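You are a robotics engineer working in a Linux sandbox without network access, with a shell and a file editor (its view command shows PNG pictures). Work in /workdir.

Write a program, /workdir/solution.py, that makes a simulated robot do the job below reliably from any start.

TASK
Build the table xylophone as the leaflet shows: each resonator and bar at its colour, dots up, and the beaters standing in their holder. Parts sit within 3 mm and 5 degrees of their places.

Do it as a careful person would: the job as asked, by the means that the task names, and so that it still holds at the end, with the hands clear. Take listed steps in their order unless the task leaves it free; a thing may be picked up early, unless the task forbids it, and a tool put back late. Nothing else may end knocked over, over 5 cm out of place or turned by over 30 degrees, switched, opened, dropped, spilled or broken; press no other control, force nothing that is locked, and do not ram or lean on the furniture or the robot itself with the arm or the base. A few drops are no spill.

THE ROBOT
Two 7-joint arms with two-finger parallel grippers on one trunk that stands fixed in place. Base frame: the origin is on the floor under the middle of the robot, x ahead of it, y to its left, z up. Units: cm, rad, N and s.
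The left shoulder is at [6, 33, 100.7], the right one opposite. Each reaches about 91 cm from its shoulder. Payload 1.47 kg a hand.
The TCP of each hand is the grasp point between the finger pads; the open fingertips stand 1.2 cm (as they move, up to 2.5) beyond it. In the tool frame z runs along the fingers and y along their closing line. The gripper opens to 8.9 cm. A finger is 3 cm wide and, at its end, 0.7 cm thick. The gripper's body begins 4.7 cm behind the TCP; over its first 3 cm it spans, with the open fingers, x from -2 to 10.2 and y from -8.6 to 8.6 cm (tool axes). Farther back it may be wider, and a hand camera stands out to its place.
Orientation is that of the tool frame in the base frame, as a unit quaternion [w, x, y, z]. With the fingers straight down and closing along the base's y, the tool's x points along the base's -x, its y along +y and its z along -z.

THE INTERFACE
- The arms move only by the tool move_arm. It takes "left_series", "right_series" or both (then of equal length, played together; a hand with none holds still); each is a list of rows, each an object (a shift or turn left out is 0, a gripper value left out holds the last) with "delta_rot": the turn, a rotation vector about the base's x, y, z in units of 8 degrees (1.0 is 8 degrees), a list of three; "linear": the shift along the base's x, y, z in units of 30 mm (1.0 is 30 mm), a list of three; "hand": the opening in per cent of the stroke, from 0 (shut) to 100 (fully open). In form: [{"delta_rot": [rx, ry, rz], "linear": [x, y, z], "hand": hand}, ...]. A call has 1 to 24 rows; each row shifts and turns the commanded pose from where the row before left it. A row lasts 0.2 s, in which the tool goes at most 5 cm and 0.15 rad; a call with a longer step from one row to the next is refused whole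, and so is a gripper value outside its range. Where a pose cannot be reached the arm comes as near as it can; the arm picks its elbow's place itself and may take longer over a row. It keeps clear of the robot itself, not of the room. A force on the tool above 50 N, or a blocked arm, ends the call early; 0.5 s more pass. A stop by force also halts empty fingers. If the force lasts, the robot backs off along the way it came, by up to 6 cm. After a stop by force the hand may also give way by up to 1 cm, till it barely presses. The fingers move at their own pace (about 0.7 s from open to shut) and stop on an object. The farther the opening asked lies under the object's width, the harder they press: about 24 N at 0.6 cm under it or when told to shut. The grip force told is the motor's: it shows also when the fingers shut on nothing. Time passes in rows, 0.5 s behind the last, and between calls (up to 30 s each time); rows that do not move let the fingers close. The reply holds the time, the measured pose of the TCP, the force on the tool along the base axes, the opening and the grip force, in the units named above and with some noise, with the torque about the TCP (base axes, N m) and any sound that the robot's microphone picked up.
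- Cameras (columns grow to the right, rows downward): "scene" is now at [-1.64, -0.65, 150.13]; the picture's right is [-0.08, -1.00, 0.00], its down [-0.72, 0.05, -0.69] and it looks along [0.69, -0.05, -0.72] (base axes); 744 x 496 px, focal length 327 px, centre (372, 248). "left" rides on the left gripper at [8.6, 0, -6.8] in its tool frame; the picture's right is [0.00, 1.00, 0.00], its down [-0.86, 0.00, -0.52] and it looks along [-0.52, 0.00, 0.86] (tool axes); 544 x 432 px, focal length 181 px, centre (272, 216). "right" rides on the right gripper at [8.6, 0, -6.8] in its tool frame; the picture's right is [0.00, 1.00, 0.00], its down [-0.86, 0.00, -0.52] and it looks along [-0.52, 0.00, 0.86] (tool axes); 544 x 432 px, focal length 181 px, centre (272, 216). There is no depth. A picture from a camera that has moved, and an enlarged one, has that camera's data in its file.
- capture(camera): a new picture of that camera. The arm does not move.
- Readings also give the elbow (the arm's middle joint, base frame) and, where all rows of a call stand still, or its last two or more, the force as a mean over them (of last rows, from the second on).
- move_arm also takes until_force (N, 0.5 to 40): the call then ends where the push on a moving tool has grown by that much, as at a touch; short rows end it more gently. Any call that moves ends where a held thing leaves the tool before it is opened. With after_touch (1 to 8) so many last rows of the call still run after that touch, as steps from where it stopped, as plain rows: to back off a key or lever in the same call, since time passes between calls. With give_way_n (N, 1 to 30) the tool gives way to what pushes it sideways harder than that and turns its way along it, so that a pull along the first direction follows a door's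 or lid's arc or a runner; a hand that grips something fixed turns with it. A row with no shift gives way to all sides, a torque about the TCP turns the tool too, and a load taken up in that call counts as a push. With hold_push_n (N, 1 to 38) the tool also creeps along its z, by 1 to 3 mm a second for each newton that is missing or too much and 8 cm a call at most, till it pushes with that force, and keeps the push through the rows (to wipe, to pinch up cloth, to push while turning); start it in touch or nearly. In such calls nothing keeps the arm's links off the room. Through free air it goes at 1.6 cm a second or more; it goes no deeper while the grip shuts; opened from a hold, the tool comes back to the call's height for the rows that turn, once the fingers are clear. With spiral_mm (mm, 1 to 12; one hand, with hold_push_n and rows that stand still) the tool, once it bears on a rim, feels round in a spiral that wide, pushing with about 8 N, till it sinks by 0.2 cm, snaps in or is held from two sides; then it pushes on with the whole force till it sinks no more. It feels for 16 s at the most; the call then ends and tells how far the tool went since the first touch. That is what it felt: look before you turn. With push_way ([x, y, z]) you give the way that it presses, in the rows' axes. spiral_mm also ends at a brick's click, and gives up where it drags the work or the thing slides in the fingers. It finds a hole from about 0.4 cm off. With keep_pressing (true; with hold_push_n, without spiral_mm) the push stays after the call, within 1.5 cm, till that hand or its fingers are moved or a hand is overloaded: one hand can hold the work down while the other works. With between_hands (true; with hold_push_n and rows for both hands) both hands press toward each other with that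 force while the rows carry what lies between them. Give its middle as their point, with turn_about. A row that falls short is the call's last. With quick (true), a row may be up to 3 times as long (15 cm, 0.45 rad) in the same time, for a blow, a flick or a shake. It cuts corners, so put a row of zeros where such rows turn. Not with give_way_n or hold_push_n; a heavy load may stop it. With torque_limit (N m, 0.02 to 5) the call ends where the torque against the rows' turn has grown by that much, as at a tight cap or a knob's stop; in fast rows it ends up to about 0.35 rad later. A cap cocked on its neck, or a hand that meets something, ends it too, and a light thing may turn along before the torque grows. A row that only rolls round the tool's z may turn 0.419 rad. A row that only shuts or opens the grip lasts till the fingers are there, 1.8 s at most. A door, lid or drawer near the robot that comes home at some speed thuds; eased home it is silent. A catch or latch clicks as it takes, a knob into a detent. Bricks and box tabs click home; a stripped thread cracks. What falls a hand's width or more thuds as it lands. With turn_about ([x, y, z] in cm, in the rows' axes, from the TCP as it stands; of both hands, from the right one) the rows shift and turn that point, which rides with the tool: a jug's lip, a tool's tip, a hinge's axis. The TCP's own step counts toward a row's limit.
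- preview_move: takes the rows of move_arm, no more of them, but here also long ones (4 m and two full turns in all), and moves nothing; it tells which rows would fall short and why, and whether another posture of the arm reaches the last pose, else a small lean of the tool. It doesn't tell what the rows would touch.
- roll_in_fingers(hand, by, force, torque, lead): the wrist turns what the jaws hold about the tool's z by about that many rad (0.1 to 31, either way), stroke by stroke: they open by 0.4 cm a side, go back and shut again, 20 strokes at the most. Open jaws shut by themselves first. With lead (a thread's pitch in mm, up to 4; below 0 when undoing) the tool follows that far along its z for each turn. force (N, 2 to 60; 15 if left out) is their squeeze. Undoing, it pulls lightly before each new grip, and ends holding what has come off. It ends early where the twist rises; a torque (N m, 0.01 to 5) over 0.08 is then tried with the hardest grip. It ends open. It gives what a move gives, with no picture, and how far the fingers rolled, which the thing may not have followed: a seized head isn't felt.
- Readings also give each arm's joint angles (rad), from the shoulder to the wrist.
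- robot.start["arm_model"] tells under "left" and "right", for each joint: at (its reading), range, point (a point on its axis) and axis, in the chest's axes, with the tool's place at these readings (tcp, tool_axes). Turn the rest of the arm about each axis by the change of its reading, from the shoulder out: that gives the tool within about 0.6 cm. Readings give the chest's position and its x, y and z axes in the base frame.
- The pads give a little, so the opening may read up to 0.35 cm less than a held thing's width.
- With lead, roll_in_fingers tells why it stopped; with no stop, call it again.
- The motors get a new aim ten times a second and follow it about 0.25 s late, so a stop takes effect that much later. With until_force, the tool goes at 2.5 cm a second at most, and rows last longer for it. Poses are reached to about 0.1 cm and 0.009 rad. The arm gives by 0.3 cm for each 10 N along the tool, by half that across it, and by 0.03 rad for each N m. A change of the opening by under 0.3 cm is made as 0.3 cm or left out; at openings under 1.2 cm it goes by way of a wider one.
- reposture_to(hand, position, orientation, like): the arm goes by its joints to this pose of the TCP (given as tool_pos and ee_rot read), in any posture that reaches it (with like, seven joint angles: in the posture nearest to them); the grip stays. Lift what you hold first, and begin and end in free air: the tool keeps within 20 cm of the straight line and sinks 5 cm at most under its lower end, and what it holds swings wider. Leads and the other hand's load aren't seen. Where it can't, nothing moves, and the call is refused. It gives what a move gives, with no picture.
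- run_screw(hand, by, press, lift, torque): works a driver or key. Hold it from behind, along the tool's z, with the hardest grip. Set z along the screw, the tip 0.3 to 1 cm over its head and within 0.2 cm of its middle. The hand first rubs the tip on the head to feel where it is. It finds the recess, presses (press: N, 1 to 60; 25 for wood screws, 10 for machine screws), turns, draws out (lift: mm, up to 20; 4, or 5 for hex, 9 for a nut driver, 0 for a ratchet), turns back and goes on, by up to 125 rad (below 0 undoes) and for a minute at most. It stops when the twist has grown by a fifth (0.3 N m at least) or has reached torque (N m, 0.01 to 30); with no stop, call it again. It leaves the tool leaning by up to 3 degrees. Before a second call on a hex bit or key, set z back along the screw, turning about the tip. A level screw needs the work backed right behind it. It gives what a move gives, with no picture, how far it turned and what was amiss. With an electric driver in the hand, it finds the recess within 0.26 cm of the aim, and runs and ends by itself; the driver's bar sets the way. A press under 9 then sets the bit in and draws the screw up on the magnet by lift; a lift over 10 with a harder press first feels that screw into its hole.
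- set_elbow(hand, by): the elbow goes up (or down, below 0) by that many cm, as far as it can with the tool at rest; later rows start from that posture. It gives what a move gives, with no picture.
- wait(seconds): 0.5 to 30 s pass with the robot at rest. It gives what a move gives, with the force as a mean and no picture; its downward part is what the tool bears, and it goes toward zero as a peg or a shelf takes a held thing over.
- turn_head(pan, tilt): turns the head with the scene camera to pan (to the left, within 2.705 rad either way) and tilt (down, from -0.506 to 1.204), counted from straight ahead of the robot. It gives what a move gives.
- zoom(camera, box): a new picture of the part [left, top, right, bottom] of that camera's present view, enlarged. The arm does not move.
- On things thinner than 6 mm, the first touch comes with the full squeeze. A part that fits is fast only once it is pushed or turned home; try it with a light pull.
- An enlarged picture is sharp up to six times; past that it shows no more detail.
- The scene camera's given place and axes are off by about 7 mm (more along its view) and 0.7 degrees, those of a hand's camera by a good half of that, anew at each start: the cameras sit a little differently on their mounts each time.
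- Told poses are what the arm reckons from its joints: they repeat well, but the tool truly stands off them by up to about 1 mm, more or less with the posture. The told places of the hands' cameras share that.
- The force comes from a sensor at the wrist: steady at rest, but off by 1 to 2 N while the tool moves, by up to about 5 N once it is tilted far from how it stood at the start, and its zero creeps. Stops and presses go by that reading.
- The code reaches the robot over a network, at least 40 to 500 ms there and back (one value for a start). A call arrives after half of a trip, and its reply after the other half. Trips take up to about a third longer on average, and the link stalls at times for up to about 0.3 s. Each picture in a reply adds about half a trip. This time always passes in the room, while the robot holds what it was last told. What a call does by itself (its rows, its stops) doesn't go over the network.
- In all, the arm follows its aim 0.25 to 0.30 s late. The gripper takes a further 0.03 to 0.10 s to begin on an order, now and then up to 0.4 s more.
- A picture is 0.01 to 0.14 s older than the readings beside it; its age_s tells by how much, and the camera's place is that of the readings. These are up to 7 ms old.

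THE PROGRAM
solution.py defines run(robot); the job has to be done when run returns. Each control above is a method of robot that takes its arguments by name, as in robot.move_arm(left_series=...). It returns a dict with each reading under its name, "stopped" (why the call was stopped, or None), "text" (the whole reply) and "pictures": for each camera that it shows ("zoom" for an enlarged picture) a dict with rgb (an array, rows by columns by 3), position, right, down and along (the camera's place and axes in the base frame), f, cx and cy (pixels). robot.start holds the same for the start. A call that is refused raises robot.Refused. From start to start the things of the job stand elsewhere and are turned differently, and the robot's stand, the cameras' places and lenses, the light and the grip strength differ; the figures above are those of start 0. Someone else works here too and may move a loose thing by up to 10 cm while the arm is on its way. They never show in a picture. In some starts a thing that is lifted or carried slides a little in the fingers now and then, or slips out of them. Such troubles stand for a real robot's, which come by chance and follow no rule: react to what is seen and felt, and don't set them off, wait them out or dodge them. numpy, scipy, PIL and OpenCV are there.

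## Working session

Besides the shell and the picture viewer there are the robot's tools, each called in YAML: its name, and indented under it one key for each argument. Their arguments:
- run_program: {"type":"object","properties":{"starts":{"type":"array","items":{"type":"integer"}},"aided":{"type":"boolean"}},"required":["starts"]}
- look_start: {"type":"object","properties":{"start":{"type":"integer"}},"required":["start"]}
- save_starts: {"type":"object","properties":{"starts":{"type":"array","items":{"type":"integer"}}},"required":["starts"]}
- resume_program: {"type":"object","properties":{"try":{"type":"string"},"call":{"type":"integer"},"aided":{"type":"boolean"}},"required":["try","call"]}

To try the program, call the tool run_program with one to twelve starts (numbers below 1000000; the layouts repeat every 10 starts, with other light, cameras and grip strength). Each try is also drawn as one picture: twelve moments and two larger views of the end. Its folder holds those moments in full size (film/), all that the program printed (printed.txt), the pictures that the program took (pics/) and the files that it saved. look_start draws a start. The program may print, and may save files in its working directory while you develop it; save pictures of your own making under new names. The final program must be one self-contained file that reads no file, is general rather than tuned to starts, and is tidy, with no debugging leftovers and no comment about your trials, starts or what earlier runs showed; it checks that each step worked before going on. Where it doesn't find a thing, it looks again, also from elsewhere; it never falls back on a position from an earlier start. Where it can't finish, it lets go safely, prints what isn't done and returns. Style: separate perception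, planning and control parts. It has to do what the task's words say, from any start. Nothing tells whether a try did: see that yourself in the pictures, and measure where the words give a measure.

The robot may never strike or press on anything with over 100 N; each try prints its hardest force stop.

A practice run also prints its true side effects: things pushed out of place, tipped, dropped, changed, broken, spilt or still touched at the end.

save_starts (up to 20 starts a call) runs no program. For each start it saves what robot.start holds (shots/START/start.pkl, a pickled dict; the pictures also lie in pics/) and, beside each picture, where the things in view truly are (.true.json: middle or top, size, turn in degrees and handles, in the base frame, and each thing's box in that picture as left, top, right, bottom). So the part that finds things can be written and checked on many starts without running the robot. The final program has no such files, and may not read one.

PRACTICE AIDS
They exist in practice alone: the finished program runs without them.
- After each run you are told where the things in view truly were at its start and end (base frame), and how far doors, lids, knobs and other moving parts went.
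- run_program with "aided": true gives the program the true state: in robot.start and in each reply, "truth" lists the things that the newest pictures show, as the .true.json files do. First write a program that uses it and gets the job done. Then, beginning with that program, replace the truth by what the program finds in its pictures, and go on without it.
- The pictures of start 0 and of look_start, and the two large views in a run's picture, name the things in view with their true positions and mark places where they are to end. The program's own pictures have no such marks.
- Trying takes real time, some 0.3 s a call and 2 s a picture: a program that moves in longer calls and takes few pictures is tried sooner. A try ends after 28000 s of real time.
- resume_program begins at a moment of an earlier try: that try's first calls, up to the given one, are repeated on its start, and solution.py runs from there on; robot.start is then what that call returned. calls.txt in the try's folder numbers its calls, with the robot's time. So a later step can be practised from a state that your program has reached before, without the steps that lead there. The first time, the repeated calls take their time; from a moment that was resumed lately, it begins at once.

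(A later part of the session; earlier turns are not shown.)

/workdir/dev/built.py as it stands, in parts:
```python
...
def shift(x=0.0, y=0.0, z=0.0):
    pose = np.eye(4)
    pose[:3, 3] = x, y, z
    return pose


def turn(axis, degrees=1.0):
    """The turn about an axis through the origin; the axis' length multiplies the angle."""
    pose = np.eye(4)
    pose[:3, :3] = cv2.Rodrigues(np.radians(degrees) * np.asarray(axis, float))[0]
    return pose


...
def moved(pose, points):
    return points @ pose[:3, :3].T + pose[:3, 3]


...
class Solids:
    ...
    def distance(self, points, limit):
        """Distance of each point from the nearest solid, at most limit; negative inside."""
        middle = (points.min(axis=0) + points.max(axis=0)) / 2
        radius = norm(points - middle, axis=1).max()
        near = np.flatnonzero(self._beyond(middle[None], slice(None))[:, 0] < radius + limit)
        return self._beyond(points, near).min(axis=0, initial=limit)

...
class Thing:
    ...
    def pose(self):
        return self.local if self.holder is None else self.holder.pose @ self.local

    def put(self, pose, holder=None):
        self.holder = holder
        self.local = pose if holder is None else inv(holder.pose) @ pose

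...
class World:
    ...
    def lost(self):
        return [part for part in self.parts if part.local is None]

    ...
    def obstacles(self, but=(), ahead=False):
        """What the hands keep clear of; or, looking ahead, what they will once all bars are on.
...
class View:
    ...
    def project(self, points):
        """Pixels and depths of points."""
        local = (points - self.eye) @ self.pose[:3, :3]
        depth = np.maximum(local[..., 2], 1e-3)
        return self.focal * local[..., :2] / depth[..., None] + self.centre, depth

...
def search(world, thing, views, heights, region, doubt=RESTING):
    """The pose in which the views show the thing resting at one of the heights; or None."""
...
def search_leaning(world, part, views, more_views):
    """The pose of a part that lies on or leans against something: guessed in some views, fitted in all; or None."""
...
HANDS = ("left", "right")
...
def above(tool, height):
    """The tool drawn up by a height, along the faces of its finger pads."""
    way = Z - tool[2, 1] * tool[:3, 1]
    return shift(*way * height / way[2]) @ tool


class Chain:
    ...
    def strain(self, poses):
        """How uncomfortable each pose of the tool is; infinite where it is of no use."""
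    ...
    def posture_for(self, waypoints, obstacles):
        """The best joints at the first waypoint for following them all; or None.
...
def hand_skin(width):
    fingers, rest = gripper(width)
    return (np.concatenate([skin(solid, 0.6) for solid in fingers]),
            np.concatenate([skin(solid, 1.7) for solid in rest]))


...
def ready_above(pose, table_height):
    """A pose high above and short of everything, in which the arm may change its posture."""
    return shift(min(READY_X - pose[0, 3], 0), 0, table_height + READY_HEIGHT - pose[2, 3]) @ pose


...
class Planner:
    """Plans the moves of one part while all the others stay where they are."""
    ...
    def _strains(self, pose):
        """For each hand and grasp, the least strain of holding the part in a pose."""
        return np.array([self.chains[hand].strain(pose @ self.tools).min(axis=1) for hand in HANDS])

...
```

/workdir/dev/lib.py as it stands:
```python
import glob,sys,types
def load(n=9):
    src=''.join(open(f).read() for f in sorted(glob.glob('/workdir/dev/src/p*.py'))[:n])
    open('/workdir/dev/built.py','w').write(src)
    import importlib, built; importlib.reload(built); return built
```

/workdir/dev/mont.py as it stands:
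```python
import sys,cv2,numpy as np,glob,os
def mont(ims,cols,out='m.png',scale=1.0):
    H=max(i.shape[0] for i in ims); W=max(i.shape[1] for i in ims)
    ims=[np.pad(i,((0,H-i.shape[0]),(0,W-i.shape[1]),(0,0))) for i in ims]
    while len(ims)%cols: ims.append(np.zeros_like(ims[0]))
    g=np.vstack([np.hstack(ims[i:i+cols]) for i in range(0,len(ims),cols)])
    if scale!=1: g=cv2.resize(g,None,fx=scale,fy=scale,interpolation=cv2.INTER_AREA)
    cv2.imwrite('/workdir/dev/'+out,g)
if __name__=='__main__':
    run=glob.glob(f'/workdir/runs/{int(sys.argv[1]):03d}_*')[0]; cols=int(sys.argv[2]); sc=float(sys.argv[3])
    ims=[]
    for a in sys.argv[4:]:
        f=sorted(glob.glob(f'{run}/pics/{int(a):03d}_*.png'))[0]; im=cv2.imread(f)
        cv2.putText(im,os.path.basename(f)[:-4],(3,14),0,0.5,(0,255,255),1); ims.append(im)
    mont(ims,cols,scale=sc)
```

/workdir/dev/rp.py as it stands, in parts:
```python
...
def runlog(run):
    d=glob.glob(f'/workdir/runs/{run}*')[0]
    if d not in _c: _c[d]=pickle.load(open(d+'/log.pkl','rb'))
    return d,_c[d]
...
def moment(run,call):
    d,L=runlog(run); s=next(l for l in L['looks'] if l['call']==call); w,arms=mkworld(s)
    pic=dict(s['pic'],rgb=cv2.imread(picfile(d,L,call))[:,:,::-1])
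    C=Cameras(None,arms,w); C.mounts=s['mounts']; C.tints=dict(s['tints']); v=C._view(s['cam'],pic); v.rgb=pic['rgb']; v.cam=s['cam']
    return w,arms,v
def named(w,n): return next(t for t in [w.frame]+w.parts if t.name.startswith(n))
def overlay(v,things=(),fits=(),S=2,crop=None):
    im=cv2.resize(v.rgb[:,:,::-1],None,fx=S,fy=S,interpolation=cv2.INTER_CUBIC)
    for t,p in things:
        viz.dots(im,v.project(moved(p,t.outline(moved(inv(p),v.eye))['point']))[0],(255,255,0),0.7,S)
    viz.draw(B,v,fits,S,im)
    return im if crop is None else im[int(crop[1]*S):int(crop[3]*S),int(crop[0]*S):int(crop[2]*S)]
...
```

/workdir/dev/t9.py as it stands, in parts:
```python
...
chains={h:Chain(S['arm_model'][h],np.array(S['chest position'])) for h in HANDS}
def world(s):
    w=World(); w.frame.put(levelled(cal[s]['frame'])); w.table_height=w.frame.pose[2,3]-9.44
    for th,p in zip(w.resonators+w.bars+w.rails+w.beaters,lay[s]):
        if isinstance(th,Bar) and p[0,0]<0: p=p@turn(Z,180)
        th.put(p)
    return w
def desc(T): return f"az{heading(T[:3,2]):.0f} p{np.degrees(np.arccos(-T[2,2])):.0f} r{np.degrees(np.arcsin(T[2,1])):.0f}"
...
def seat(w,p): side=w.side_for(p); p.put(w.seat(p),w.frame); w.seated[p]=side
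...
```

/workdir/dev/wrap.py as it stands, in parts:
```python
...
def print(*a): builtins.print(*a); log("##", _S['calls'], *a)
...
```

```bash
cd /workdir/dev; cat src/p5* src/p6*
```

```text
# ======================================================================================
# Control
# ======================================================================================

STROKE, ROW_CM, ROW_DEGREES, MOST_ROWS = 8.9, 3.0, 8.0, 24
BRISK, CAREFUL, CREEPING = (3.5, 7.0), (1.5, 4.0), (0.2, 1.0)
PARK_JOINTS = (-0.13, -0.87, -0.6, 2.62, 0.05, 0.65, -0.73)


class Setback(Exception):
    """A step didn't work out, and has to be planned and tried anew."""


class Link:
    """Calls the robot and keeps its newest readings."""

    def __init__(self, robot):
        self.robot, self.readings = robot, dict(robot.start)

    def call(self, control, **arguments):
        try:
            reply = getattr(self.robot, control)(**arguments)
        except self.robot.Refused as refusal:
            raise Setback(f"{control} was refused: {refusal}") from None
        self.readings.update(reply)
        return reply


class Arm:
    """Moves one hand. Rows count from the commanded pose, which is kept as aim."""

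    def __init__(self, link, hand):
        self.link, self.hand, self.side = link, hand, 1 if hand == "left" else -1
        self.aim, self.parked = self.pose, False

    def _reading(self, name):
        return self.link.readings[f"{self.hand}_{name}"]

    @property
    def pose(self):
        pose = shift(*self._reading("tool_pos"))
        pose[:3, :3] = Rotation.from_quat(np.roll(self._reading("ee_rot"), -1)).as_matrix()
        return pose

    @property
    def width(self):
        return self._reading("width")

    def _play(self, rows, **options):
        self.parked = False
        return self.link.call("move_arm", **{f"{self.hand}_series": rows}, **options)["stopped"]

    def follow(self, waypoints, pace=BRISK, opening=None, **options):
        """Goes through the waypoints, resting at each; tells whether it got to the last."""
        poses = [self.aim]
        for waypoint in waypoints:
            if gap_between(poses[-1], waypoint) > (1e-3, 1e-3):
                poses += poses_along([poses[-1], waypoint], *pace)[1:] + [waypoint]
        steps = [step_between(start, end) for start, end in zip(poses, poses[1:])] or [np.zeros(6)]
        rows = [{"linear": list(step[:3] / ROW_CM), "delta_rot": list(step[3:] / ROW_DEGREES)} for step in steps]
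        if opening is not None:
            rows[0]["hand"] = min(100 * opening / STROKE, 100)
        for first in range(0, len(rows), MOST_ROWS):
            stopped = self._play(rows[first:first + MOST_ROWS], **options)
            self.aim = poses[min(first + MOST_ROWS, len(poses) - 1)]
            distance, angle = gap_between(self.pose, self.aim)
            if stopped or distance > 0.6 or angle > 2.5:
                self.aim = self.pose
                return False
        return True

    def go(self, waypoints, pace=BRISK, opening=None):
        if not self.follow(waypoints, pace, opening):
            raise Setback(f"the {self.hand} arm didn't get through: {self.link.readings['stopped'] or 'out of reach'}")

    def align(self, target, points, tolerance):
        """Goes to the target so that the given points (tool frame) end within a tolerance sideways."""
        self.go([target], CAREFUL)
        for _ in range(5):
            errors = (moved(target, points) - moved(self.pose, points))[:, :2]
            if norm(errors, axis=1).max() < tolerance:
                return
            step = np.r_[errors.mean(axis=0), 0, 0, 0, 0]
            if norm(errors - step[:2], axis=1).max() > tolerance / 2:
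                step[5] = step_between(self.pose, target)[5]
            self.go([nudged(self.aim, step)], CAREFUL)

    def lower(self, depth, force=5.0, pace=CREEPING):
        """Goes down by a depth or till it touches; gives the part of the depth that is left."""
        goal = above(self.pose, -depth)[2, 3]
        self.follow([above(self.aim, -depth)], pace, until_force=force)
        return self.pose[2, 3] - goal

    def grip(self, opening):
        self._play([{"hand": float(np.clip(100 * opening / STROKE, 0, 100))}])

    def _swing(self, pose, **options):
        orientation = np.roll(Rotation.from_matrix(pose[:3, :3]).as_quat(), 1)
        self.link.call("reposture_to", hand=self.hand, position=pose[:3, 3].tolist(),
                       orientation=orientation.tolist(), **options)
        self.aim, self.parked = self.pose, False

    def reposture(self, pose, joints):
        """Goes to a pose in the posture of these joints, by a detour where the direct way is refused."""
        halfway = nudged(self.pose, step_between(self.pose, pose) / 2)
        for detour in ([], [halfway], [pose], [raised(halfway, 8)]):
            with suppress(Setback):
                for stop in detour:
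                    self._swing(stop)
                self._swing(pose, like=list(map(float, joints)))
                if gap_between(self.pose, pose)[0] < 2:
                    return
        raise Setback(f"the {self.hand} arm can't change its posture")

    def park(self):
        """From a ready pose to one beside the table, out of the scene camera's sight."""
        self.reposture(shift(38, 56 * self.side, 108) @ pointing(0, 45), PARK_JOINTS)
        self.parked = True


class Cameras:
    """Takes pictures and makes views of them, with what is known of each camera's faults."""

    def __init__(self, link, arms, world):
        self.link, self.arms, self.world = link, arms, world
        self.mounts, self.tints = dict.fromkeys(("scene", *HANDS), np.eye(4)), {}

    def _view(self, camera, picture):
        blockers = []
        if camera in self.arms:
            fingers, rest = gripper(round(self.arms[camera].width, 1))
            blockers = posed(self.arms[camera].pose, fingers + rest[:-1], 0.05)
        view = View(picture, self.mounts[camera], blockers)
        self.tints.setdefault(camera, view.balance(self.world.table_height or USUAL_TABLE_HEIGHT, self.tints.get(camera)))
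        return view

    def look(self, camera):
        return self._view(camera, self.link.call("capture", camera=camera)["pictures"][camera])

    def close_up(self, camera, whole, point, magnify=3.0):
        """An enlarged view about a point of the camera's whole view."""
        size = whole.size / magnify
        corner = np.clip(whole.project(np.array(point, float))[0] - size / 2, 0, whole.size - size)
        reply = self.link.call("zoom", camera=camera, box=np.r_[corner, corner + size].tolist())
        return self._view(camera, reply["pictures"]["zoom"])

    def scene(self, points, pan=0.0, tilt=0.8):
        """Enlarged views of the scene camera, one about each point."""
        self.link.call("turn_head", pan=pan, tilt=tilt)
        whole = self.look("scene")
        return [self.close_up("scene", whole, point) for point in points]


# ======================================================================================
# The job
# ======================================================================================

TABLE_POINTS = [(68, y, USUAL_TABLE_HEIGHT + 2) for y in (0, 38, -38)]
HEAD_POSES = ((0.0, 0.8), (0.35, 0.65), (-0.35, 0.9))
MOST_MISSES, MOST_SETBACKS = 12, 7


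class Stuck(Exception):
    """The job can't be finished."""


class Builder:
    def __init__(self, robot):
        self.link, self.world = Link(robot), World()
        self.arms = {hand: Arm(self.link, hand) for hand in HANDS}
        self.cameras = Cameras(self.link, self.arms, self.world)
        chest = np.array(robot.start["chest position"])
        self.chains = {hand: Chain(robot.start["arm_model"][hand], chest) for hand in HANDS}
        self.area = self.gripped = None

    # ---- Getting about

    def withdraw(self, arm):
        pose = arm.pose
        if not arm.parked and self.world.table_height and gap_between(pose, ready_above(pose, self.world.table_height))[0] > 3:
            if not arm.follow(way_out(self.world, pose, arm.width)):
                arm.follow([ready_above(arm.pose, self.world.table_height)], CAREFUL)

    def park(self, *hands):
        for arm in map(self.arms.get, hands):
            if not arm.parked:
                self.withdraw(arm)
                arm.park()

    def set_out(self, hand, pose, joints):
        """Clears the other hand away and takes this one to a ready pose, in the given posture."""
        self.park(*[other for other in HANDS if other != hand])
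        self.withdraw(self.arms[hand])
        self.arms[hand].reposture(pose, joints)
        return self.arms[hand]

    def visit(self, hand, poses):
        """Views of the open hand's camera from each of the poses."""
        waypoints = [ready_above(poses[0], self.world.table_height)] + poses
        joints = self.chains[hand].posture_for(waypoints, self.world.obstacles())
        if joints is None:
            raise Setback(f"the {hand} arm can't get to its viewpoints")
        arm = self.set_out(hand, waypoints[0], joints)
        for pose in poses:
            arm.go([pose], opening=STROKE)
            yield self.cameras.look(hand)

    # ---- Finding things

    def sight_frame(self, view, doubt=STANDING):
        pose = follow_frame(self.world, view, doubt)
        if pose is None:
            raise Setback("the frame isn't where it was")
        self.world.frame.put(pose)

    def find_frame(self):
        """Looks for the bare frame, which also gives the table's height."""
        world = self.world
        for pan, tilt in HEAD_POSES:
            views = self.cameras.scene(TABLE_POINTS[:1], pan, tilt)
            pose = search(world, world.frame, views, USUAL_TABLE_HEIGHT + np.arange(-9, 10, 1.5), within_reach, UNCALIBRATED)
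            if pose is not None:
                return world.stand_frame(pose)
        raise Setback("the frame isn't to be seen")

    def calibrate_hand(self, hand):
        """Finds how the hand's camera sits on its mount, and where the frame is as it sees it."""
        world, frame, arm, sightings = self.world, self.world.frame, self.arms[hand], []
        for view in self.visit(hand, viewpoints(frame.pose, arm.side)):
            self.sight_frame(view, UNCALIBRATED)
            sightings += [(frame_marks(world, view, frame.pose), None), (finger_marks(view, arm.pose, arm.width), arm.pose)]
        self.cameras.mounts[hand], pose = calibrate(sightings, levelled(frame.pose), (2, 2, 2, 0.03, 0.03, 2))
        world.stand_frame(pose)

    def calibrate_scene(self):
        world, known = self.world, self.world.frame.pose
        view, = self.cameras.scene([known[:3, 3]])
        self.sight_frame(view, UNCALIBRATED)
        self.cameras.mounts["scene"], _ = calibrate([(frame_marks(world, view, world.frame.pose), None)], known, [1e-3] * 6)
        world.stand_frame(known)

    def get_bearings(self):
        """Finds the frame and calibrates all cameras on it."""
        self.park(*HANDS)
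        self.find_frame()
        for hand in HANDS:
            self.calibrate_hand(hand)
        self.park(*HANDS)
        self.calibrate_scene()

    def look_for_lost(self, views):
        world = self.world
        for part in world.lost():
            pose = search(world, part, views, [world.table_height], within_reach)
            if pose is not None:
                part.put(pose)

    def check_seat(self, part, view):
        """Notes a part that the view shows in its seat, else counts it as lost; tells whether it is seated."""
        world = self.world
        self.sight_frame(view)
        if (pose := seated_pose(world, part, view)) is not None:
            world.note_seated(part, pose)
        else:
            part.forget()
        return part in world.seated

    def visit_seat(self, part):
        hand, pose = seat_viewpoint(self.world, part)
        view, = self.visit(hand, [pose])
        self.check_seat(part, view)
        return view

    def survey(self, due=()):
        """Checks where the loose parts are and looks for the lost ones; those that are due may be in their seats."""
        world = self.world
        self.park(*HANDS)
        views = self.cameras.scene(TABLE_POINTS)
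        with suppress(Setback):
            self.sight_frame(views[0])
        for part in world.loose():
            if not any(quality(view, part, track(world, part, [view], part.pose, RESTING, 0.5)) > 0.45 for view in views):
                part.forget()
        self.look_for_lost(views)
        for pan, tilt in HEAD_POSES[1:]:
            if world.lost():
                self.look_for_lost(self.cameras.scene(TABLE_POINTS, pan, tilt))
        close_views = [self.visit_seat(part) for part in due if part in world.lost()]
        for arm in self.arms.values():
            if any(part in due for part in world.lost()):
                for view in self.visit(arm.hand, search_poses(world.table_height, arm.side)):
                    self.look_for_lost([view])
                    close_views.append(view)
        for part in due:
            if part in world.lost() and (pose := search_leaning(world, part, views, close_views)) is not None:
                part.put(pose)

    def inspect(self):
        """Looks over the bars and beaters, and from close by at any that isn't plainly in its seat."""
        world = self.world
        self.park(*HANDS)
        view, = self.cameras.scene([world.frame.pose[:3, 3]])
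        self.sight_frame(view)
        for part in [part for part in world.bars + world.beaters if seated_pose(world, part, view) is None]:
            del world.seated[part]
            part.forget()
            self.visit_seat(part)

    def watch(self, arm, part, neighbours):
        """Looks anew at a part that the hand is heading for; tells whether things are much as they were."""
        world, view, calm = self.world, self.cameras.look(arm.hand), True
        others = [other for other in world.loose() if other is not part and in_plain_view(world, other, view)]
        for thing in [part] + others * neighbours:
            before, pose = thing.pose, follow_loose(world, thing, view)
            if pose is not None:
                thing.put(pose)
                distance, angle = gap_between(thing.like(pose, before), before)
                calm &= distance < 1.0 and angle < 6
            elif thing is part:
                part.forget()
                return False
        return calm

    # ---- Moving a part

    def take(self, arm, plan):
        part, grasp = plan.part, plan.grasp
        planned, in_hand = plan.carry[0] @ inv(grasp.pose), inv(grasp.pose)
        self.set_out(plan.hand, plan.approach[0], plan.joints)
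        arm.go(plan.approach[1:], opening=plan.opening)
        for close in (False, True):
            if not self.watch(arm, part, neighbours=not close):
                raise Setback("things aren't where they were")
            target = part.like(part.pose, planned) @ inv(in_hand)
            arm.align(above(target, 2.5), np.zeros((1, 3)), min((plan.opening - grasp.width) / 5, 0.15) if close else 0.3)
        if isinstance(part, Beater):
            arm.lower(arm.pose[2, 3] - target[2, 3] - 0.4)
            arm.lower(0.9, 3.0, (0.1, 1.0))
            arm.go([above(arm.aim, 0.15)], CAREFUL)
        else:
            arm.lower(arm.pose[2, 3] - target[2, 3], pace=(0.4, 1.0))
        if arm.pose[2, 3] > target[2, 3] + 0.45:
            raise Setback(f"the fingers met something beside the {part.name}")
        arm.grip(grasp.width - 1.0)
        if not -0.45 < arm.width - grasp.width < 0.3:
            arm.grip(plan.opening)
            raise Setback(f"the fingers didn't get the {part.name}")
        held = inv(arm.pose) @ part.like(part.pose, planned)
        centred = np.r_[0, (in_hand - held)[1, 3], 0, 0, 0, 0]
        self.gripped = nudged(held, centred)
        part.put(arm.pose @ self.gripped, arm)

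    def holds(self, arm, plan):
        return arm.width > plan.grasp.width - 0.5

    def sight_held(self, arm, plan, *views):
        pose = follow_held(self.world, plan.part, views, arm.pose @ self.gripped) if self.holds(arm, plan) else None
        if pose is None:
            raise Setback(f"the {plan.part.name} isn't in the fingers as it was")
        plan.part.put(pose, arm)
        distance, angle = gap_between(plan.part.local, self.gripped)
        if distance > 0.2 or angle > 2:
            self.gripped = plan.part.local

    def tool_for(self, part, goal):
        """The tool's pose that brings the held part to the goal."""
        return part.like(goal, part.pose) @ inv(part.local)

    def aim(self, arm, plan):
        """Looks at the held part and the frame from close by; gives the tool's pose that seats the part."""
        world, part = self.world, plan.part
        for _ in range(4):
            view = self.cameras.look(arm.hand)
            self.sight_held(arm, plan, view)
            self.sight_frame(view)
            seated = self.tool_for(part, world.seat(part))
            hover = raised(seated, part.entry + 0.45)
            station = lookout(world, part, hover, moved(inv(arm.pose), view.eye))
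            if gap_between(arm.pose, station)[0] < (0.8 if station is hover else 1.6):
                break
            arm.go([station], CAREFUL)
        return self.aim_closely(arm, plan, view) if isinstance(part, Beater) else seated

    def aim_closely(self, arm, plan, view):
        """The same for a beater, from a close-up. A stick that grazes the rim swings towards the hand, hence the lead."""
        world, beater = self.world, plan.part
        tip, = moved(beater.pose, beater.mating_points())
        close_up = self.cameras.close_up(arm.hand, view, tip)
        self.sight_held(arm, plan, view, close_up)
        world.frame.put(follow_hole(world, beater, close_up))
        lead = 0.08 * unit((tip - view.eye) * (1, 1, 0))
        return shift(*lead) @ self.tool_for(beater, world.seat(beater))

    def insert(self, arm, plan):
        """Lowers the held part into its seat, as far as the hand has room to let go; gives the opening."""
        world, part, misses = self.world, plan.part, []
        while len(misses) < MOST_MISSES:
            seated = self.aim(arm, plan)
            hover, points = raised(seated, part.entry + 0.45), moved(part.local, part.mating_points())
            arm.align(shift(*next_offset(misses)) @ hover, points, 0.07)
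            misses.append((moved(arm.pose, points) - moved(hover, points)).mean(axis=0))
            release = release_for(world.obstacles([part]), seated, plan.grasp, part.drop)
            height, opening, _ = release or (part.drop, plan.grasp.openings[-1], 0)
            left = arm.lower(arm.pose[2, 3] - seated[2, 3] - height)
            expected, view = part.pose, self.cameras.look(arm.hand)
            self.sight_held(arm, plan, view)
            seat = part.like(world.seat(part), part.pose)
            errors = moved(part.pose, part.mating_points()) - moved(seat, part.mating_points())
            if max(left + height, errors[:, 2].max()) < max(height + 0.3, part.entry - part.hold):
                return opening
            if isinstance(part, Beater):
                rim = moved(seat, part.mating_points())[0, 2] + part.entry
                self.gripped = inv(arm.pose) @ by_touch(part, expected, view.eye, rim)
            arm.go([raised(arm.aim, hover[2, 3] - arm.pose[2, 3] + 0.3)], CAREFUL)
        raise Setback(f"the {part.name} doesn't go in")

    def fit(self, arm, plan):
        world, part = self.world, plan.part
        arm.grip(self.insert(arm, plan))
        part.put(part.like(world.seat(part), part.pose))
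        for rise in (5.0, 3.0):
            arm.go([raised(arm.aim, rise)], CAREFUL)
            if self.check_seat(part, self.cameras.look(arm.hand)):
                return
        raise Setback(f"the {part.name} isn't in its seat")

    def lay(self, arm, plan, spot):
        """Sets the held part down on a spot of the table that the hand is above, and lets go."""
        part = plan.part
        with suppress(Setback):
            self.sight_held(arm, plan, self.cameras.look(arm.hand))
        arm.follow([above(self.tool_for(part, spot), 0.8)], CAREFUL)
        arm.lower(1.4, 3.0, (0.12, 1.0))
        part.put(part.like(spot, part.pose))
        arm.grip(plan.opening)
        arm.go([above(arm.aim, 4.0)], CAREFUL)

    def put_back(self, arm, plan):
        """Takes a part that is still held back the way it came; failing that, sets it down on the spot."""
        *way, last = plan.carry[1:-1]
        rise = above(arm.aim, max(last[2, 3] - arm.pose[2, 3], 0))
        if self.holds(arm, plan) and arm.follow([rise, *way[::-1], above(plan.carry[0], 2.0)], CAREFUL):
            return self.lay(arm, plan, plan.carry[0] @ inv(plan.grasp.pose))
        if self.holds(arm, plan):
            arm.lower(arm.pose[2, 3] - self.world.table_height, 3.0)
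            arm.grip(plan.opening)
        plan.part.forget()

    def carry_out(self, plan):
        arm, part = self.arms[plan.hand], plan.part
        try:
            self.take(arm, plan)
            arm.go([above(arm.aim, 2.0)], CAREFUL)
            arm.go(plan.carry[1:-1] + [above(plan.carry[-1], 1.2 + (part.entry if plan.spot is None else 0))])
            if plan.spot is None:
                self.fit(arm, plan)
            else:
                self.lay(arm, plan, plan.spot)
        finally:
            if part.holder is arm:
                self.put_back(arm, plan)

    # ---- The steps of the leaflet

    def complete(self, step):
        """Seats all parts of a step, and looks over the table anew after each setback."""
        world, failed, unsure = self.world, [], False
        for _ in range(2 * len(step) + 2 * MOST_SETBACKS):
            plan = None
            try:
                if unsure or any(part in step for part in world.lost()):
                    self.survey(step)
                if all(part in world.seated for part in step):
                    return
                known = [part for part in world.loose() if part in step]
                plan = known and plan_next(world, self.chains, known, self.area, failed)
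                if not plan and unsure:
                    break
                unsure = not plan
                if plan:
                    self.carry_out(plan)
            except Setback as setback:
                print(f"Trying again: {setback}.")
                failed, unsure = failed + [plan] * bool(plan), True
        raise Stuck("no way was found for the " + " and the ".join(part.name for part in step if part not in world.seated))

    def clear_overhang(self):
        """Moves the beaters that would be hard to get at once the bars are on."""
        world = self.world
        for beater in world.beaters:
            for _ in range(3):
                try:
                    if beater in world.loose() and (plan := plan_ahead(world, self.chains, beater, self.area)):
                        self.carry_out(plan)
                    break
                except Setback as setback:
                    print(f"Trying again: {setback}.")
                    self.survey()

    def get_ready(self):
        for _ in range(3):
            try:
                self.get_bearings()
                self.survey()
                corners = [moved(part.pose, skin(part.solids[0], 9))[:, :2] for part in [self.world.frame] + self.world.loose()]
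                self.area = cv2.convexHull(np.concatenate(corners).astype(np.float32))
                return
            except Setback as setback:
                print(f"Trying again: {setback}.")
        raise Stuck("the robot can't get its bearings")

    def build(self):
        world = self.world
        self.get_ready()
        for step in (world.resonators[:4], world.resonators[4:], world.rails):
            self.complete(step)
        self.clear_overhang()
        for _ in range(3):
            for step in (world.bars[:4], world.bars[4:], world.beaters):
                self.complete(step)
            self.inspect()
            if len(world.seated) == len(world.parts):
                return


def run(robot):
    builder = Builder(robot)
    try:
        builder.build()
    except (Stuck, Setback) as reason:
        print(f"Stopped: {reason}.")
    with suppress(Setback):
        builder.park(*HANDS)
    missing = [part.name for part in builder.world.parts if part not in builder.world.seated]
    print("Not in place: " + ", ".join(missing) if missing else "The xylophone is built.")
```

```bash
cd /workdir/dev; cat t39.py; echo ------; cat sv.py; echo ------; cat rp.py; echo -----; cat t9.py; echo ----; cat sm.py
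```

```text
# random odd-pose planning: t39.py SEED N kinds
from t9 import *
rng=np.random.default_rng(int(sys.argv[1]))
for n in range(int(sys.argv[2])):
    s=int(rng.integers(10,20)); w=world(s); kind=sys.argv[3+n%len(sys.argv[3:])]
    area=cv2.convexHull(np.concatenate([moved(p.pose,skin(p.solids[0],9))[:,:2] for p in w.parts+[w.frame]]).astype(np.float32))
    k=int(rng.integers(8))
    if kind=='res': p=w.resonators[k]; done=w.resonators[:k]; rest=p.rests[2]
    elif kind=='rail': rs=sorted(w.rails,key=lambda r:r.pose[0,3]); p=rs[k%2]; done=w.resonators+rs[:k%2]; rest=p.rests[1]
    else: p=w.bars[k]; done=w.resonators+w.rails+w.bars[:k]; rest=p.rests[1 if kind=='down' else 2]
    for q in done: seat(w,q)
    if kind in('down','edge'):
        for b in w.beaters:
            plan=plan_ahead(w,chains,b,area) if False else None
        for b,y in zip(w.beaters,(22,0)): b.put(shift(55,y,w.table_height)@turn(Z,80)@b.rests[0])
    home=p.pose.copy(); S=Solids(w.solids([p])); pts=np.concatenate([skin(x,1) for x in p.solids])
    while True:
        pose=shift(*home[:2,3]+rng.normal(0,(2.5,5)),w.table_height)@turn(Z,rng.uniform(0,360) if kind=='res' else rng.normal(0,6 if kind=='rail' else 20)+180*rng.integers(2))@rest
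        P=moved(pose,pts)
        if S.distance(P,1).min()>0.05 and P[:,0].min()>50: break
    p.put(p.named_pose(pose)); print(kind,s,p.name,p.pose[:3,3],round(heading(p.pose[:3,0 if kind!='rail' else 2])))
    for i in range(6):
        t=time.time(); plan=plan_next(w,chains,[p],area,[])
        if not plan: print('  FAIL',round(time.time()-t)); break
        show(plan,t)
        if plan.spot is None: break
        plan.part.put(plan.spot)
------
# survey regression on logged runs: sv.py RUN...
from rp import *
import re
for r in sys.argv[1:]:
    d,L=runlog(r); cs=[l['call'] for l in L['looks'] if l['cam']=='scene' and l['pic']['f']>500 and not np.allclose(l['mounts']['scene'],np.eye(4))][:3]
    V=[moment(r,c)[2] for c in cs]; w=moment(r,cs[0])[0]; t=time.time(); o=[]
    for p in w.lost():
        pose=search(w,p,V,[w.table_height],within_reach)
        if pose is None: o.append(p.name+' LOST'); continue
        w.note(p,pose); q=max(quality(v,p,track(w,p,[v],pose,RESTING,.5)) for v in V)
        if q<0.7 or isinstance(p,Beater): o.append(f"{p.name} {q:.2f} {pose[:2,3]} {heading(pose[:3,2]):.0f}")
    print(r,round(time.time()-t),o)
------
import lib; B=lib.load(); from built import *
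import pickle,glob,sys,time,viz
from mont import mont
np.set_printoptions(precision=2,suppress=True,linewidth=200)
class FA:
    def __init__(s,read,hand):
        s.hand=hand; s.pose=shift(*read[hand+'_tool_pos']); s.pose[:3,:3]=Rotation.from_quat(np.roll(read[hand+'_ee_rot'],-1)).as_matrix(); s.width=read[hand+'_width']
_c={}
def runlog(run):
    d=glob.glob(f'/workdir/runs/{run}*')[0]
    if d not in _c: _c[d]=pickle.load(open(d+'/log.pkl','rb'))
    return d,_c[d]
def mkworld(s):
    w=World(); arms={h:FA(s['read'],h) for h in HANDS}; w.table_height=s['h']
    for t,(l,h) in zip([w.frame]+w.parts,s['things']): t.local=l; t.holder=None if h is None else w.frame if h=='frame' else arms[h]
    w.seated.update({w.parts[i]:x for i,x in s['seated'].items()}); return w,arms
def picfile(d,L,call):
    f=sorted(glob.glob(f'{d}/pics/*.png'),key=lambda p:int(p.split('/')[-1].split('_')[0]))
    i=[l['call'] for l in L['looks']].index(call); p=f[i-len(L['looks'])]
    import json; j=json.load(open(p[:-3]+'json')); assert np.allclose(j['position'],L['looks'][i]['pic']['position'],atol=.02),(len(f),len(L['looks']))
    return p
def moment(run,call):
    d,L=runlog(run); s=next(l for l in L['looks'] if l['call']==call); w,arms=mkworld(s)
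    pic=dict(s['pic'],rgb=cv2.imread(picfile(d,L,call))[:,:,::-1])
    C=Cameras(None,arms,w); C.mounts=s['mounts']; C.tints=dict(s['tints']); v=C._view(s['cam'],pic); v.rgb=pic['rgb']; v.cam=s['cam']
    return w,arms,v
def named(w,n): return next(t for t in [w.frame]+w.parts if t.name.startswith(n))
def overlay(v,things=(),fits=(),S=2,crop=None):
    im=cv2.resize(v.rgb[:,:,::-1],None,fx=S,fy=S,interpolation=cv2.INTER_CUBIC)
    for t,p in things:
        viz.dots(im,v.project(moved(p,t.outline(moved(inv(p),v.eye))['point']))[0],(255,255,0),0.7,S)
    viz.draw(B,v,fits,S,im)
    return im if crop is None else im[int(crop[1]*S):int(crop[3]*S),int(crop[0]*S):int(crop[2]*S)]
if __name__=='__main__':
    # rp.py RUN COLS SCALE crop|- calls...
    crop=None if sys.argv[4]=='-' else list(map(int,sys.argv[4].split(','))); ims=[]
    for c in sys.argv[5:]:
        w,a,v=moment(sys.argv[1],int(c)); im=overlay(v,[(t,t.pose) for t in w.parts if t.local is not None and t.holder in a.values()],S=float(sys.argv[3]),crop=crop).copy()
        cv2.putText(im,c,(3,14),0,0.5,(0,255,255),1); ims.append(im)
    mont(ims,int(sys.argv[2]))
-----
import lib; B=lib.load(4); from built import *
import pickle,time,sys
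np.set_printoptions(precision=2,suppress=True,linewidth=170)
cal=pickle.load(open('cal.pkl','rb')); lay=pickle.load(open('lay.pkl','rb'))
S=pickle.load(open('/workdir/shots/0/start.pkl','rb'))
chains={h:Chain(S['arm_model'][h],np.array(S['chest position'])) for h in HANDS}
def world(s):
    w=World(); w.frame.put(levelled(cal[s]['frame'])); w.table_height=w.frame.pose[2,3]-9.44
    for th,p in zip(w.resonators+w.bars+w.rails+w.beaters,lay[s]):
        if isinstance(th,Bar) and p[0,0]<0: p=p@turn(Z,180)
        th.put(p)
    return w
def desc(T): return f"az{heading(T[:3,2]):.0f} p{np.degrees(np.arccos(-T[2,2])):.0f} r{np.degrees(np.arcsin(T[2,1])):.0f}"
def show(p,t): 
    print(f"  {p.part.name:16s}{p.hand[0]} {'STAGE '+str(p.spot[:2,3].round(0)) if p.spot is not None else ''} c{p.cost:.1f}/{p.grasp.cost:.1f} pick {desc(p.carry[0])} o{p.opening} place {desc(p.carry[-1])} lift{p.carry[1][2,3]-p.carry[0][2,3]:.0f} {time.time()-t:.1f}s")
def seat(w,p): side=w.side_for(p); p.put(w.seat(p),w.frame); w.seated[p]=side
def sim(w,verbose=True,skip=0,stop=9):
    area=cv2.convexHull(np.concatenate([moved(p.pose,skin(p.solids[0],9))[:,:2] for p in w.parts+[w.frame]]).astype(np.float32)); st=[]
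    for k,step in enumerate((w.resonators[:4],w.resonators[4:],sorted(w.rails,key=lambda r:r.pose[0,3]),w.bars[:4],w.bars[4:],w.beaters)[:stop]):
        todo=list(step); n=0
        if k<skip: [seat(w,p) for p in todo]; continue
        if k==3:
            for b in 2*w.beaters:
                t=time.time(); plan=plan_ahead(w,chains,b,area)
                if plan: print(' A',end=''); show(plan,t); b.put(plan.spot)
        while todo:
            t=time.time(); plan=plan_next(w,chains,todo,area,[]); n+=1
            if not plan or n>12: plan=None; print('  FAIL',[p.name for p in todo],round(time.time()-t)); 
            elif verbose or plan.spot is not None or plan.cost>2 or k==5: show(plan,t)
            for p in ([plan.part] if plan else list(todo)):
                if plan and plan.spot is not None: p.put(plan.spot)
                else: seat(w,p); todo.remove(p)
if __name__=='__main__':
    for s in map(int,sys.argv[3:]): print(s); sim(world(s),int(sys.argv[1]),int(sys.argv[2]))
----
# compact summary of runs: per transfer, number of touches and slides
import sys,glob,re
for r in sys.argv[1:]:
  for d in sorted(glob.glob(f'/workdir/runs/{r}*')):
    print('---',d.split('/')[-1]); cur=None; out=[]
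    for l in open(d+'/out.txt'):
        if l.startswith('=='):
            p=l.split(); name=l[l.index(p[2])+len(p[2]):].split(' c')[0].strip().replace(' resonator','R').replace(' bar','B').replace('pin rail ','rail').replace('beater ','bt').replace(' left','<').replace(' right','>')
            cur=[f"{p[1]}:{name}{'S' if 'STAGE' in l else ''}",0,[]]; out.append(cur)
        elif cur is None: continue
        elif 'force on the tool' in l and not cur[0].split(':')[1].startswith('bt') or 'force on the tool' in l and float(l.split('[')[1].split(']')[0].split()[2])>84: cur[1]+=1
        elif 'SLID' in l: cur[2].append('slid'+re.sub(' +',' ',l.split('SLID')[1].strip()))
        elif 'left the tool' in l and not l.startswith('##'): cur[2].append('SLIP@'+l.split()[0]+' z'+l.split('[')[1].split(']')[0].split()[2])
        elif 'REFUSED' in l: cur[2].append('REF')
        elif l.startswith('##') and 'left the tool' not in l and 'Not in' not in l: cur[2].append(l[3:70].strip().replace('Trying again: ',''))
    print(' | '.join(f"{c[0]}{' x%d'%c[1] if c[1] else ''}{' '+' '.join(c[2][:4]) if c[2] else ''}" for c in out if c[1] or c[2] or 'S' in c[0][-1]))
```

View /workdir/start0/pics/000_scene.png

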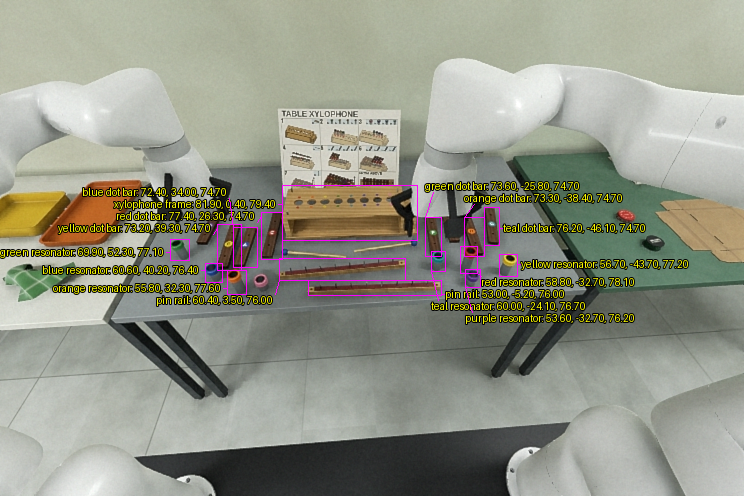

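```bash
cd /workdir/dev; export OMP_NUM_THREADS=1; sed -i 's/w.note(p,pose)/p.put(pose)/' sv.py; (timeout 550 python3 t9.py 0 0 10 11 12 13 14 15 16 17 18 19 > new9.txt 2>&1 &) ; timeout 500 python3 sv.py 016_start22 020_start2{3,4,5,6} 021_start3{0,1,2,3,4,5,6,7,8,9} 2>&1 | cut -c1-330; grep -c . new9.txt; grep FAIL new9.txt; ls ../runs | tail -22
```

```text
016_start22 12 ['beater 1 0.83 [ 65.62 -19.96] -88', 'beater 2 0.75 [65.08 19.76] 91']
Traceback (most recent call last):
  File "/workdir/dev/sv.py", line 5, in <module>
    d,L=runlog(r); cs=[l['call'] for l in L['looks'] if l['cam']=='scene' and l['pic']['f']>500 and not np.allclose(l['mounts']['scene'],np.eye(4))][:3]
        ~~~~~~^^^
  File "/workdir/dev/rp.py", line 10, in runlog
    d=glob.glob(f'/workdir/runs/{run}*')[0]
      ~~~~~~~~~~~~~~~~~~~~~~~~~~~~~~~~~~^^^
IndexError: list index out of range
0
017_start25
018_start21
018_start23
018_start24
018_start25
018_start26
018_start27
019_start23
020_start25
020_start27
020_start28
020_start29
021_start30
021_start31
021_start32
021_start33
021_start34
021_start35
021_start36
021_start37
021_start38
021_start39
```

```bash
cd /workdir/dev; export OMP_NUM_THREADS=1; timeout 500 python3 sv.py 020_start2{5,7,8,9} 021_start3{0,1,2,3,4,5,6,7,8,9} 2>&1 | cut -c1-330; sleep 100; grep -c . new9.txt base9.txt; grep FAIL new9.txt; diff <(sed 's/ [0-9.]*s$//' base9.txt) <(sed 's/ [0-9.]*s$//' new9.txt) | head -70
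```

```text
020_start25 15 ['beater 1 0.84 [ 65.78 -20.86] -89', 'beater 2 0.85 [65.25 20.77] 90']
020_start27 11 ['beater 1 0.85 [66.82 19.48] 81', 'beater 2 0.79 [ 65.95 -20.72] -94']
020_start28 11 ['beater 1 0.82 [ 64.44 -20.08] -94', 'beater 2 0.77 [64.2  20.52] 94']
020_start29 8 ['beater 1 0.81 [66.06 19.17] 93', 'beater 2 0.75 [ 65.71 -20.76] -90']
021_start30 9 ['beater 1 0.90 [68.62 21.44] 82', 'beater 2 0.88 [ 69.73 -18.97] -85']
021_start31 7 ['beater 1 0.93 [70.39 20.66] 74', 'beater 2 0.88 [ 69.7  -19.99] -83']
021_start32 6 ['beater 1 0.86 [65.22 19.72] 92', 'beater 2 0.82 [ 65.78 -19.99] -88']
021_start33 10 ['beater 1 0.86 [65.84 20.87] 90', 'beater 2 0.78 [ 64.65 -19.07] -94']
021_start34 7 ['beater 1 0.89 [66.35 19.2 ] 106', 'beater 2 0.74 [ 68.09 -20.72] -84']
021_start35 7 ['yellow resonator 0.68 [ 62.67 -52.09] 151', 'beater 1 0.80 [ 65.81 -20.77] -89', 'beater 2 0.77 [65.28 20.87] 90']
021_start36 6 ['yellow resonator 0.62 [ 76.16 -56.62] 71', 'beater 1 0.91 [66.99 22.56] 91', 'beater 2 0.86 [ 65.48 -21.66] -90']
021_start37 6 ['beater 1 0.91 [66.96 19.45] 80', 'beater 2 0.86 [ 66.11 -20.73] -94']
021_start38 7 ['beater 1 0.81 [ 64.38 -20.13] -94', 'beater 2 0.81 [64.18 20.54] 94']
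021_start39 6 ['beater 1 0.97 [66.2  19.05] 93', 'beater 2 0.80 [ 65.69 -20.92] -90']
new9.txt:55
base9.txt:56
10c10
<   orange bar      r STAGE [ 62. -18.] c1.0/0.0 pick az-8 p56 r0 o4.5 place az-45 p56 r0 lift3
---
>   orange bar      r  c2.1/0.8 pick az-8 p56 r0 o4.5 place az-3 p56 r0 lift16
32,33c32
<  A  beater 2        l STAGE [ 56. -28.] c2.7/1.1 pick az-75 p44 r-15 o1.7 place az-72 p43 r-7 lift2
<  A  beater 2        r STAGE [56.  5.] c1.8/0.3 pick az-80 p30 r0 o3.2 place az60 p30 r0 lift3
---
>  A  beater 2        l STAGE [ 53. -23.] c2.5/1.1 pick az-75 p44 r-15 o1.7 place az-60 p42 r0 lift2
35c34
<   beater 2        r  c0.9/0.0 pick az60 p42 r0 o3.2 place az16 p46 r0 lift23
---
>   beater 2        l  c1.2/0.0 pick az-60 p42 r0 o3.2 place az-29 p46 r0 lift16
40c39
<   beater 2        r  c1.0/0.0 pick az80 p42 r0 o3.2 place az9 p46 r0 lift23
---
>   beater 2        r  c1.0/0.0 pick az80 p42 r0 o3.2 place az16 p46 r0 lift23
54c53
<   purple bar      l STAGE [62. -6.] c0.9/0.0 pick az-28 p56 r0 o4.5 place az-0 p56 r0 lift15
---
>   purple bar      l  c2.6/0.6 pick az-28 p62 r0 o4.5 place az10 p62 r0 lift16
```

```bash
cd /workdir/dev; export OMP_NUM_THREADS=1; cat > t40.py <<'E'
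# find lost parts in the last surveys of a run
from rp import *
for r in sys.argv[1:]:
    d,L=runlog(r); looks=L['looks']
    sc=[l['call'] for l in looks if l['cam']=='scene' and l['pic']['f']>500]
    # the first survey after the last transfer
    last=max(L['states']); cs=[c for c in sc if c>last][:3]; hv=[l['call'] for l in looks if l['cam']!='scene' and l['call']>cs[-1]][:7]
    V=[moment(r,c)[2] for c in cs]; w=moment(r,hv[0] if hv else cs[-1])[0]; print(r,cs,hv)
    for p in w.lost():
        t=time.time(); pose=search(w,p,V,[w.table_height],within_reach); how='search'
        if pose is None: pose=search_leaning(w,p,V,[moment(r,c)[2] for c in hv]); how='lean'
        print(' ',p.name,how,None if pose is None else (pose[:3,3],pose[:3,0],pose[:3,2]),round(time.time()-t))
E
python3 t40.py 021_start32 021_start37 021_start33 021_start36
```

```text
021_start32 [572, 573, 574] [587, 592, 594, 596, 601, 603, 605]
  blue bar search (array([76.44, 40.14, 74.1 ]), array([ 1.  ,  0.08, -0.  ]), array([-0., -0., -1.])) 1
021_start37 [389, 390, 391] [404, 408, 410, 412, 417, 419, 421]
  yellow bar search (array([72.8 , 46.53, 74.18]), array([1.  , 0.02, 0.  ]), array([ 0., -0., -1.])) 1
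021_start33 [474, 475, 476] []
021_start36 [263, 264, 265] [278, 283, 285, 287, 292, 294, 296]
  purple resonator lean (array([81.23, -9.07, 85.79]), array([-0.01,  1.  , -0.04]), array([0.82, 0.03, 0.57])) 9
```

```bash
cd /workdir/dev; export OMP_NUM_THREADS=1; cat > t41.py <<'E'
from rp import *
r='021_start36'; cs=[263,264,265]; hv=[278, 283, 285, 287, 292, 294, 296]
V=[moment(r,c)[2] for c in cs]; H=[moment(r,c)[2] for c in hv]; w=moment(r,hv[0])[0]
p=named(w,'purple res'); pose=search_leaning(w,p,V,H); ims=[]
for v in [V[0],H[0],H[1],H[4],H[6]]:
    c=v.project(pose[:3,3])[0]; x,y=np.clip(c,60,v.size-60)
    ims.append(cv2.resize(overlay(v,[(p,pose)],S=3,crop=(x-60,y-60,x+60,y+60)),(360,360)))
mont(ims,5)
E
python3 t41.py; tail -5 ../runs/021_start33/printed.txt | cut -c1-300; ls ../runs/021_start33 ../runs/021_start33/film
```

```text
Trying again: the left arm didn't get through: out of reach.
Trying again: the left arm didn't get through: out of reach.
Stopped: no way was found for the blue bar.
Not in place: blue bar, beater 1, beater 2
../runs/021_start33:
calls.txt
film
film.png
log.pkl
out.txt
pics
printed.txt
solution.py

../runs/021_start33/film:
00_0s.png
01_34s.png
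02_58s.png
03_104s.png
04_152s.png
05_214s.png
06_269s.png
07_356s.png
08_489s.png
09_642s.png
10_713s.png
11_787s.png
```

View /workdir/dev/m.png

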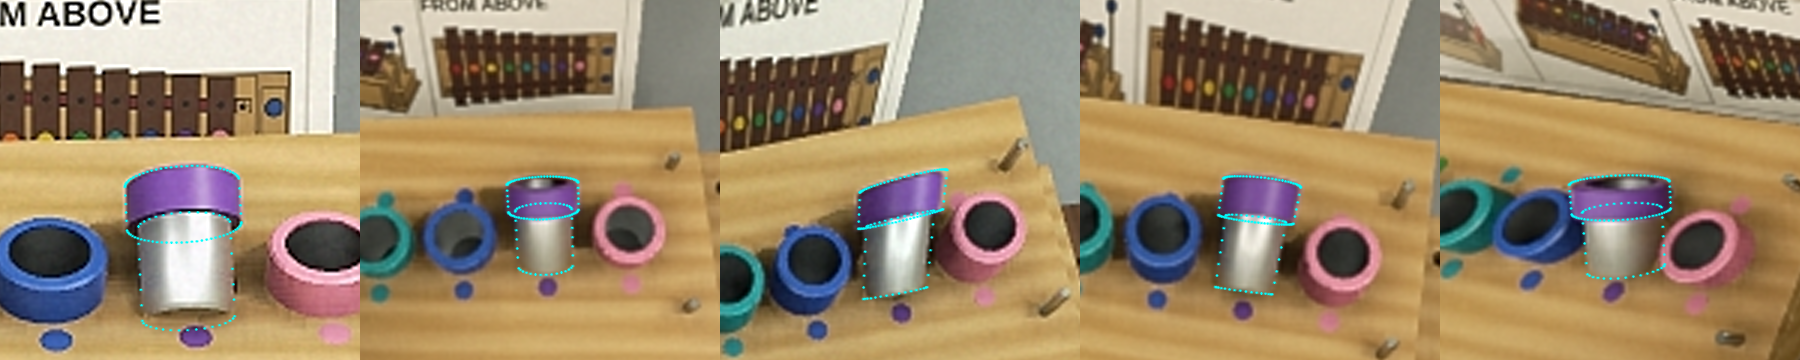

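```bash
cd /workdir/dev; export OMP_NUM_THREADS=1; cat > t42.py <<'E'
from t9 import *
for s in (10,11,12,13):
  w=world(s); rs=sorted(w.rails,key=lambda r:r.pose[0,3])
  for k in (0,1):
    w=world(s); rs=sorted(w.rails,key=lambda r:r.pose[0,3]); p=rs[k]
    for q in w.resonators+rs[:k]: seat(w,q)
    pose=shift(*p.pose[:2,3],w.table_height)@turn(Z,180)@p.rests[1]; p.put(pose); print(s,k,pose[:3,3],pose[:3,2], w.frame.pose[:3,3])
    pl=Planner(w,chains,p)
    for i,g in enumerate(pl.grasps):
        if i<15 or i%3: continue
        for h in HANDS:
            T=pose@pl.tools[i]; st=chains[h].strain(T)
            for t,x in zip(T,st):
                if t[2,2]<0:
                    f,r=hand_skin(round(g.openings[-1],1))
                    print('  ',i,h,desc(t),round(x,2),round(pl.obstacles.distance(moved(t,f),3).min(),2),round(pl.obstacles.distance(moved(t,r),3).min(),2), chains[h].posture_for([ready_above(t,74),above(t,9),t],pl.obstacles) is not None, pl._strains(w.seat(p))[:,i])
E
python3 t42.py
```

```text
10 0 [53.15 -5.18 74.94] [ 1. -0.  0.] [82.05  2.25 83.58]
   15 left az-180 p30 r0 inf 0.32 1.01 False [0.11 0.74]
   15 right az-180 p30 r0 1.96 0.32 1.01 False [0.11 0.74]
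   18 left az-180 p24 r0 inf 0.33 1.14 False [0.08 0.62]
   18 right az-180 p24 r0 1.23 0.33 1.14 False [0.08 0.62]
10 1 [60.52  3.5  74.94] [ 1. -0.  0.] [82.05  2.25 83.58]
   15 left az-180 p30 r0 inf 0.32 -3.61 False [0.13 0.12]
   15 right az-180 p30 r0 inf 0.32 -3.61 False [0.13 0.12]
   18 left az-180 p24 r0 inf 0.33 -2.75 False [0.14 0.13]
   18 right az-180 p24 r0 inf 0.33 -2.75 False [0.14 0.13]
11 0 [54.87  1.12 74.77] [ 1. -0.  0.] [82.28  2.57 83.41]
   15 left az-180 p30 r0 inf -0.55 0.18 False [0.1  0.95]
   15 right az-180 p30 r0 inf -0.55 0.18 False [0.1  0.95]
   18 left az-180 p24 r0 inf -0.75 0.22 False [0.08 0.8 ]
   18 right az-180 p24 r0 inf -0.75 0.22 False [0.08 0.8 ]
11 1 [59.86 -0.4  74.77] [ 1. -0.  0.] [82.28  2.57 83.41]
   15 left az-180 p30 r0 inf 0.32 -2.92 False [0.11 0.14]
   15 right az-180 p30 r0 inf 0.32 -2.92 False [0.11 0.14]
   18 left az-180 p24 r0 inf 0.18 -2.35 False [0.12 0.15]
   18 right az-180 p24 r0 inf 0.18 -2.35 False [0.12 0.15]
12 0 [51.98 -0.79 74.76] [ 1. -0.  0.] [78.09  2.87 83.4 ]
   15 left az-180 p30 r0 inf 0.32 -0.85 False [0.05 0.25]
   15 right az-180 p30 r0 2.19 0.32 -0.85 False [0.05 0.25]
   18 left az-180 p24 r0 1.48 0.33 0.08 False [0.05 0.23]
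   18 right az-180 p24 r0 1.33 0.33 0.08 False [0.05 0.23]
12 1 [60.76  1.87 74.76] [ 1. -0.  0.] [78.09  2.87 83.4 ]
   15 left az-180 p30 r0 inf -0.3 -3.76 False [0.11 0.17]
   15 right az-180 p30 r0 inf -0.3 -3.76 False [0.11 0.17]
   18 left az-180 p24 r0 inf -0.18 -3.81 False [0.12 0.18]
   18 right az-180 p24 r0 inf -0.18 -3.81 False [0.12 0.18]
13 0 [56.26 -0.03 74.88] [ 1. -0.  0.] [78.79  1.   83.52]
   15 left az-180 p30 r0 inf -0.6 -2.67 False [0.12 0.1 ]
   15 right az-180 p30 r0 inf -0.6 -2.67 False [0.12 0.1 ]
   18 left az-180 p24 r0 inf -0.62 -2.35 False [0.13 0.1 ]
   18 right az-180 p24 r0 inf -0.62 -2.35 False [0.13 0.1 ]
13 1 [60.54 -0.07 74.88] [ 1. -0.  0.] [78.79  1.   83.52]
   15 left az-180 p30 r0 inf 0.1 -3.74 False [0.23 0.07]
   15 right az-180 p30 r0 inf 0.1 -3.74 False [0.23 0.07]
   18 left az-180 p24 r0 inf -0.14 -3.81 False [0.25 0.07]
   18 right az-180 p24 r0 inf -0.14 -3.81 False [0.25 0.07]
```

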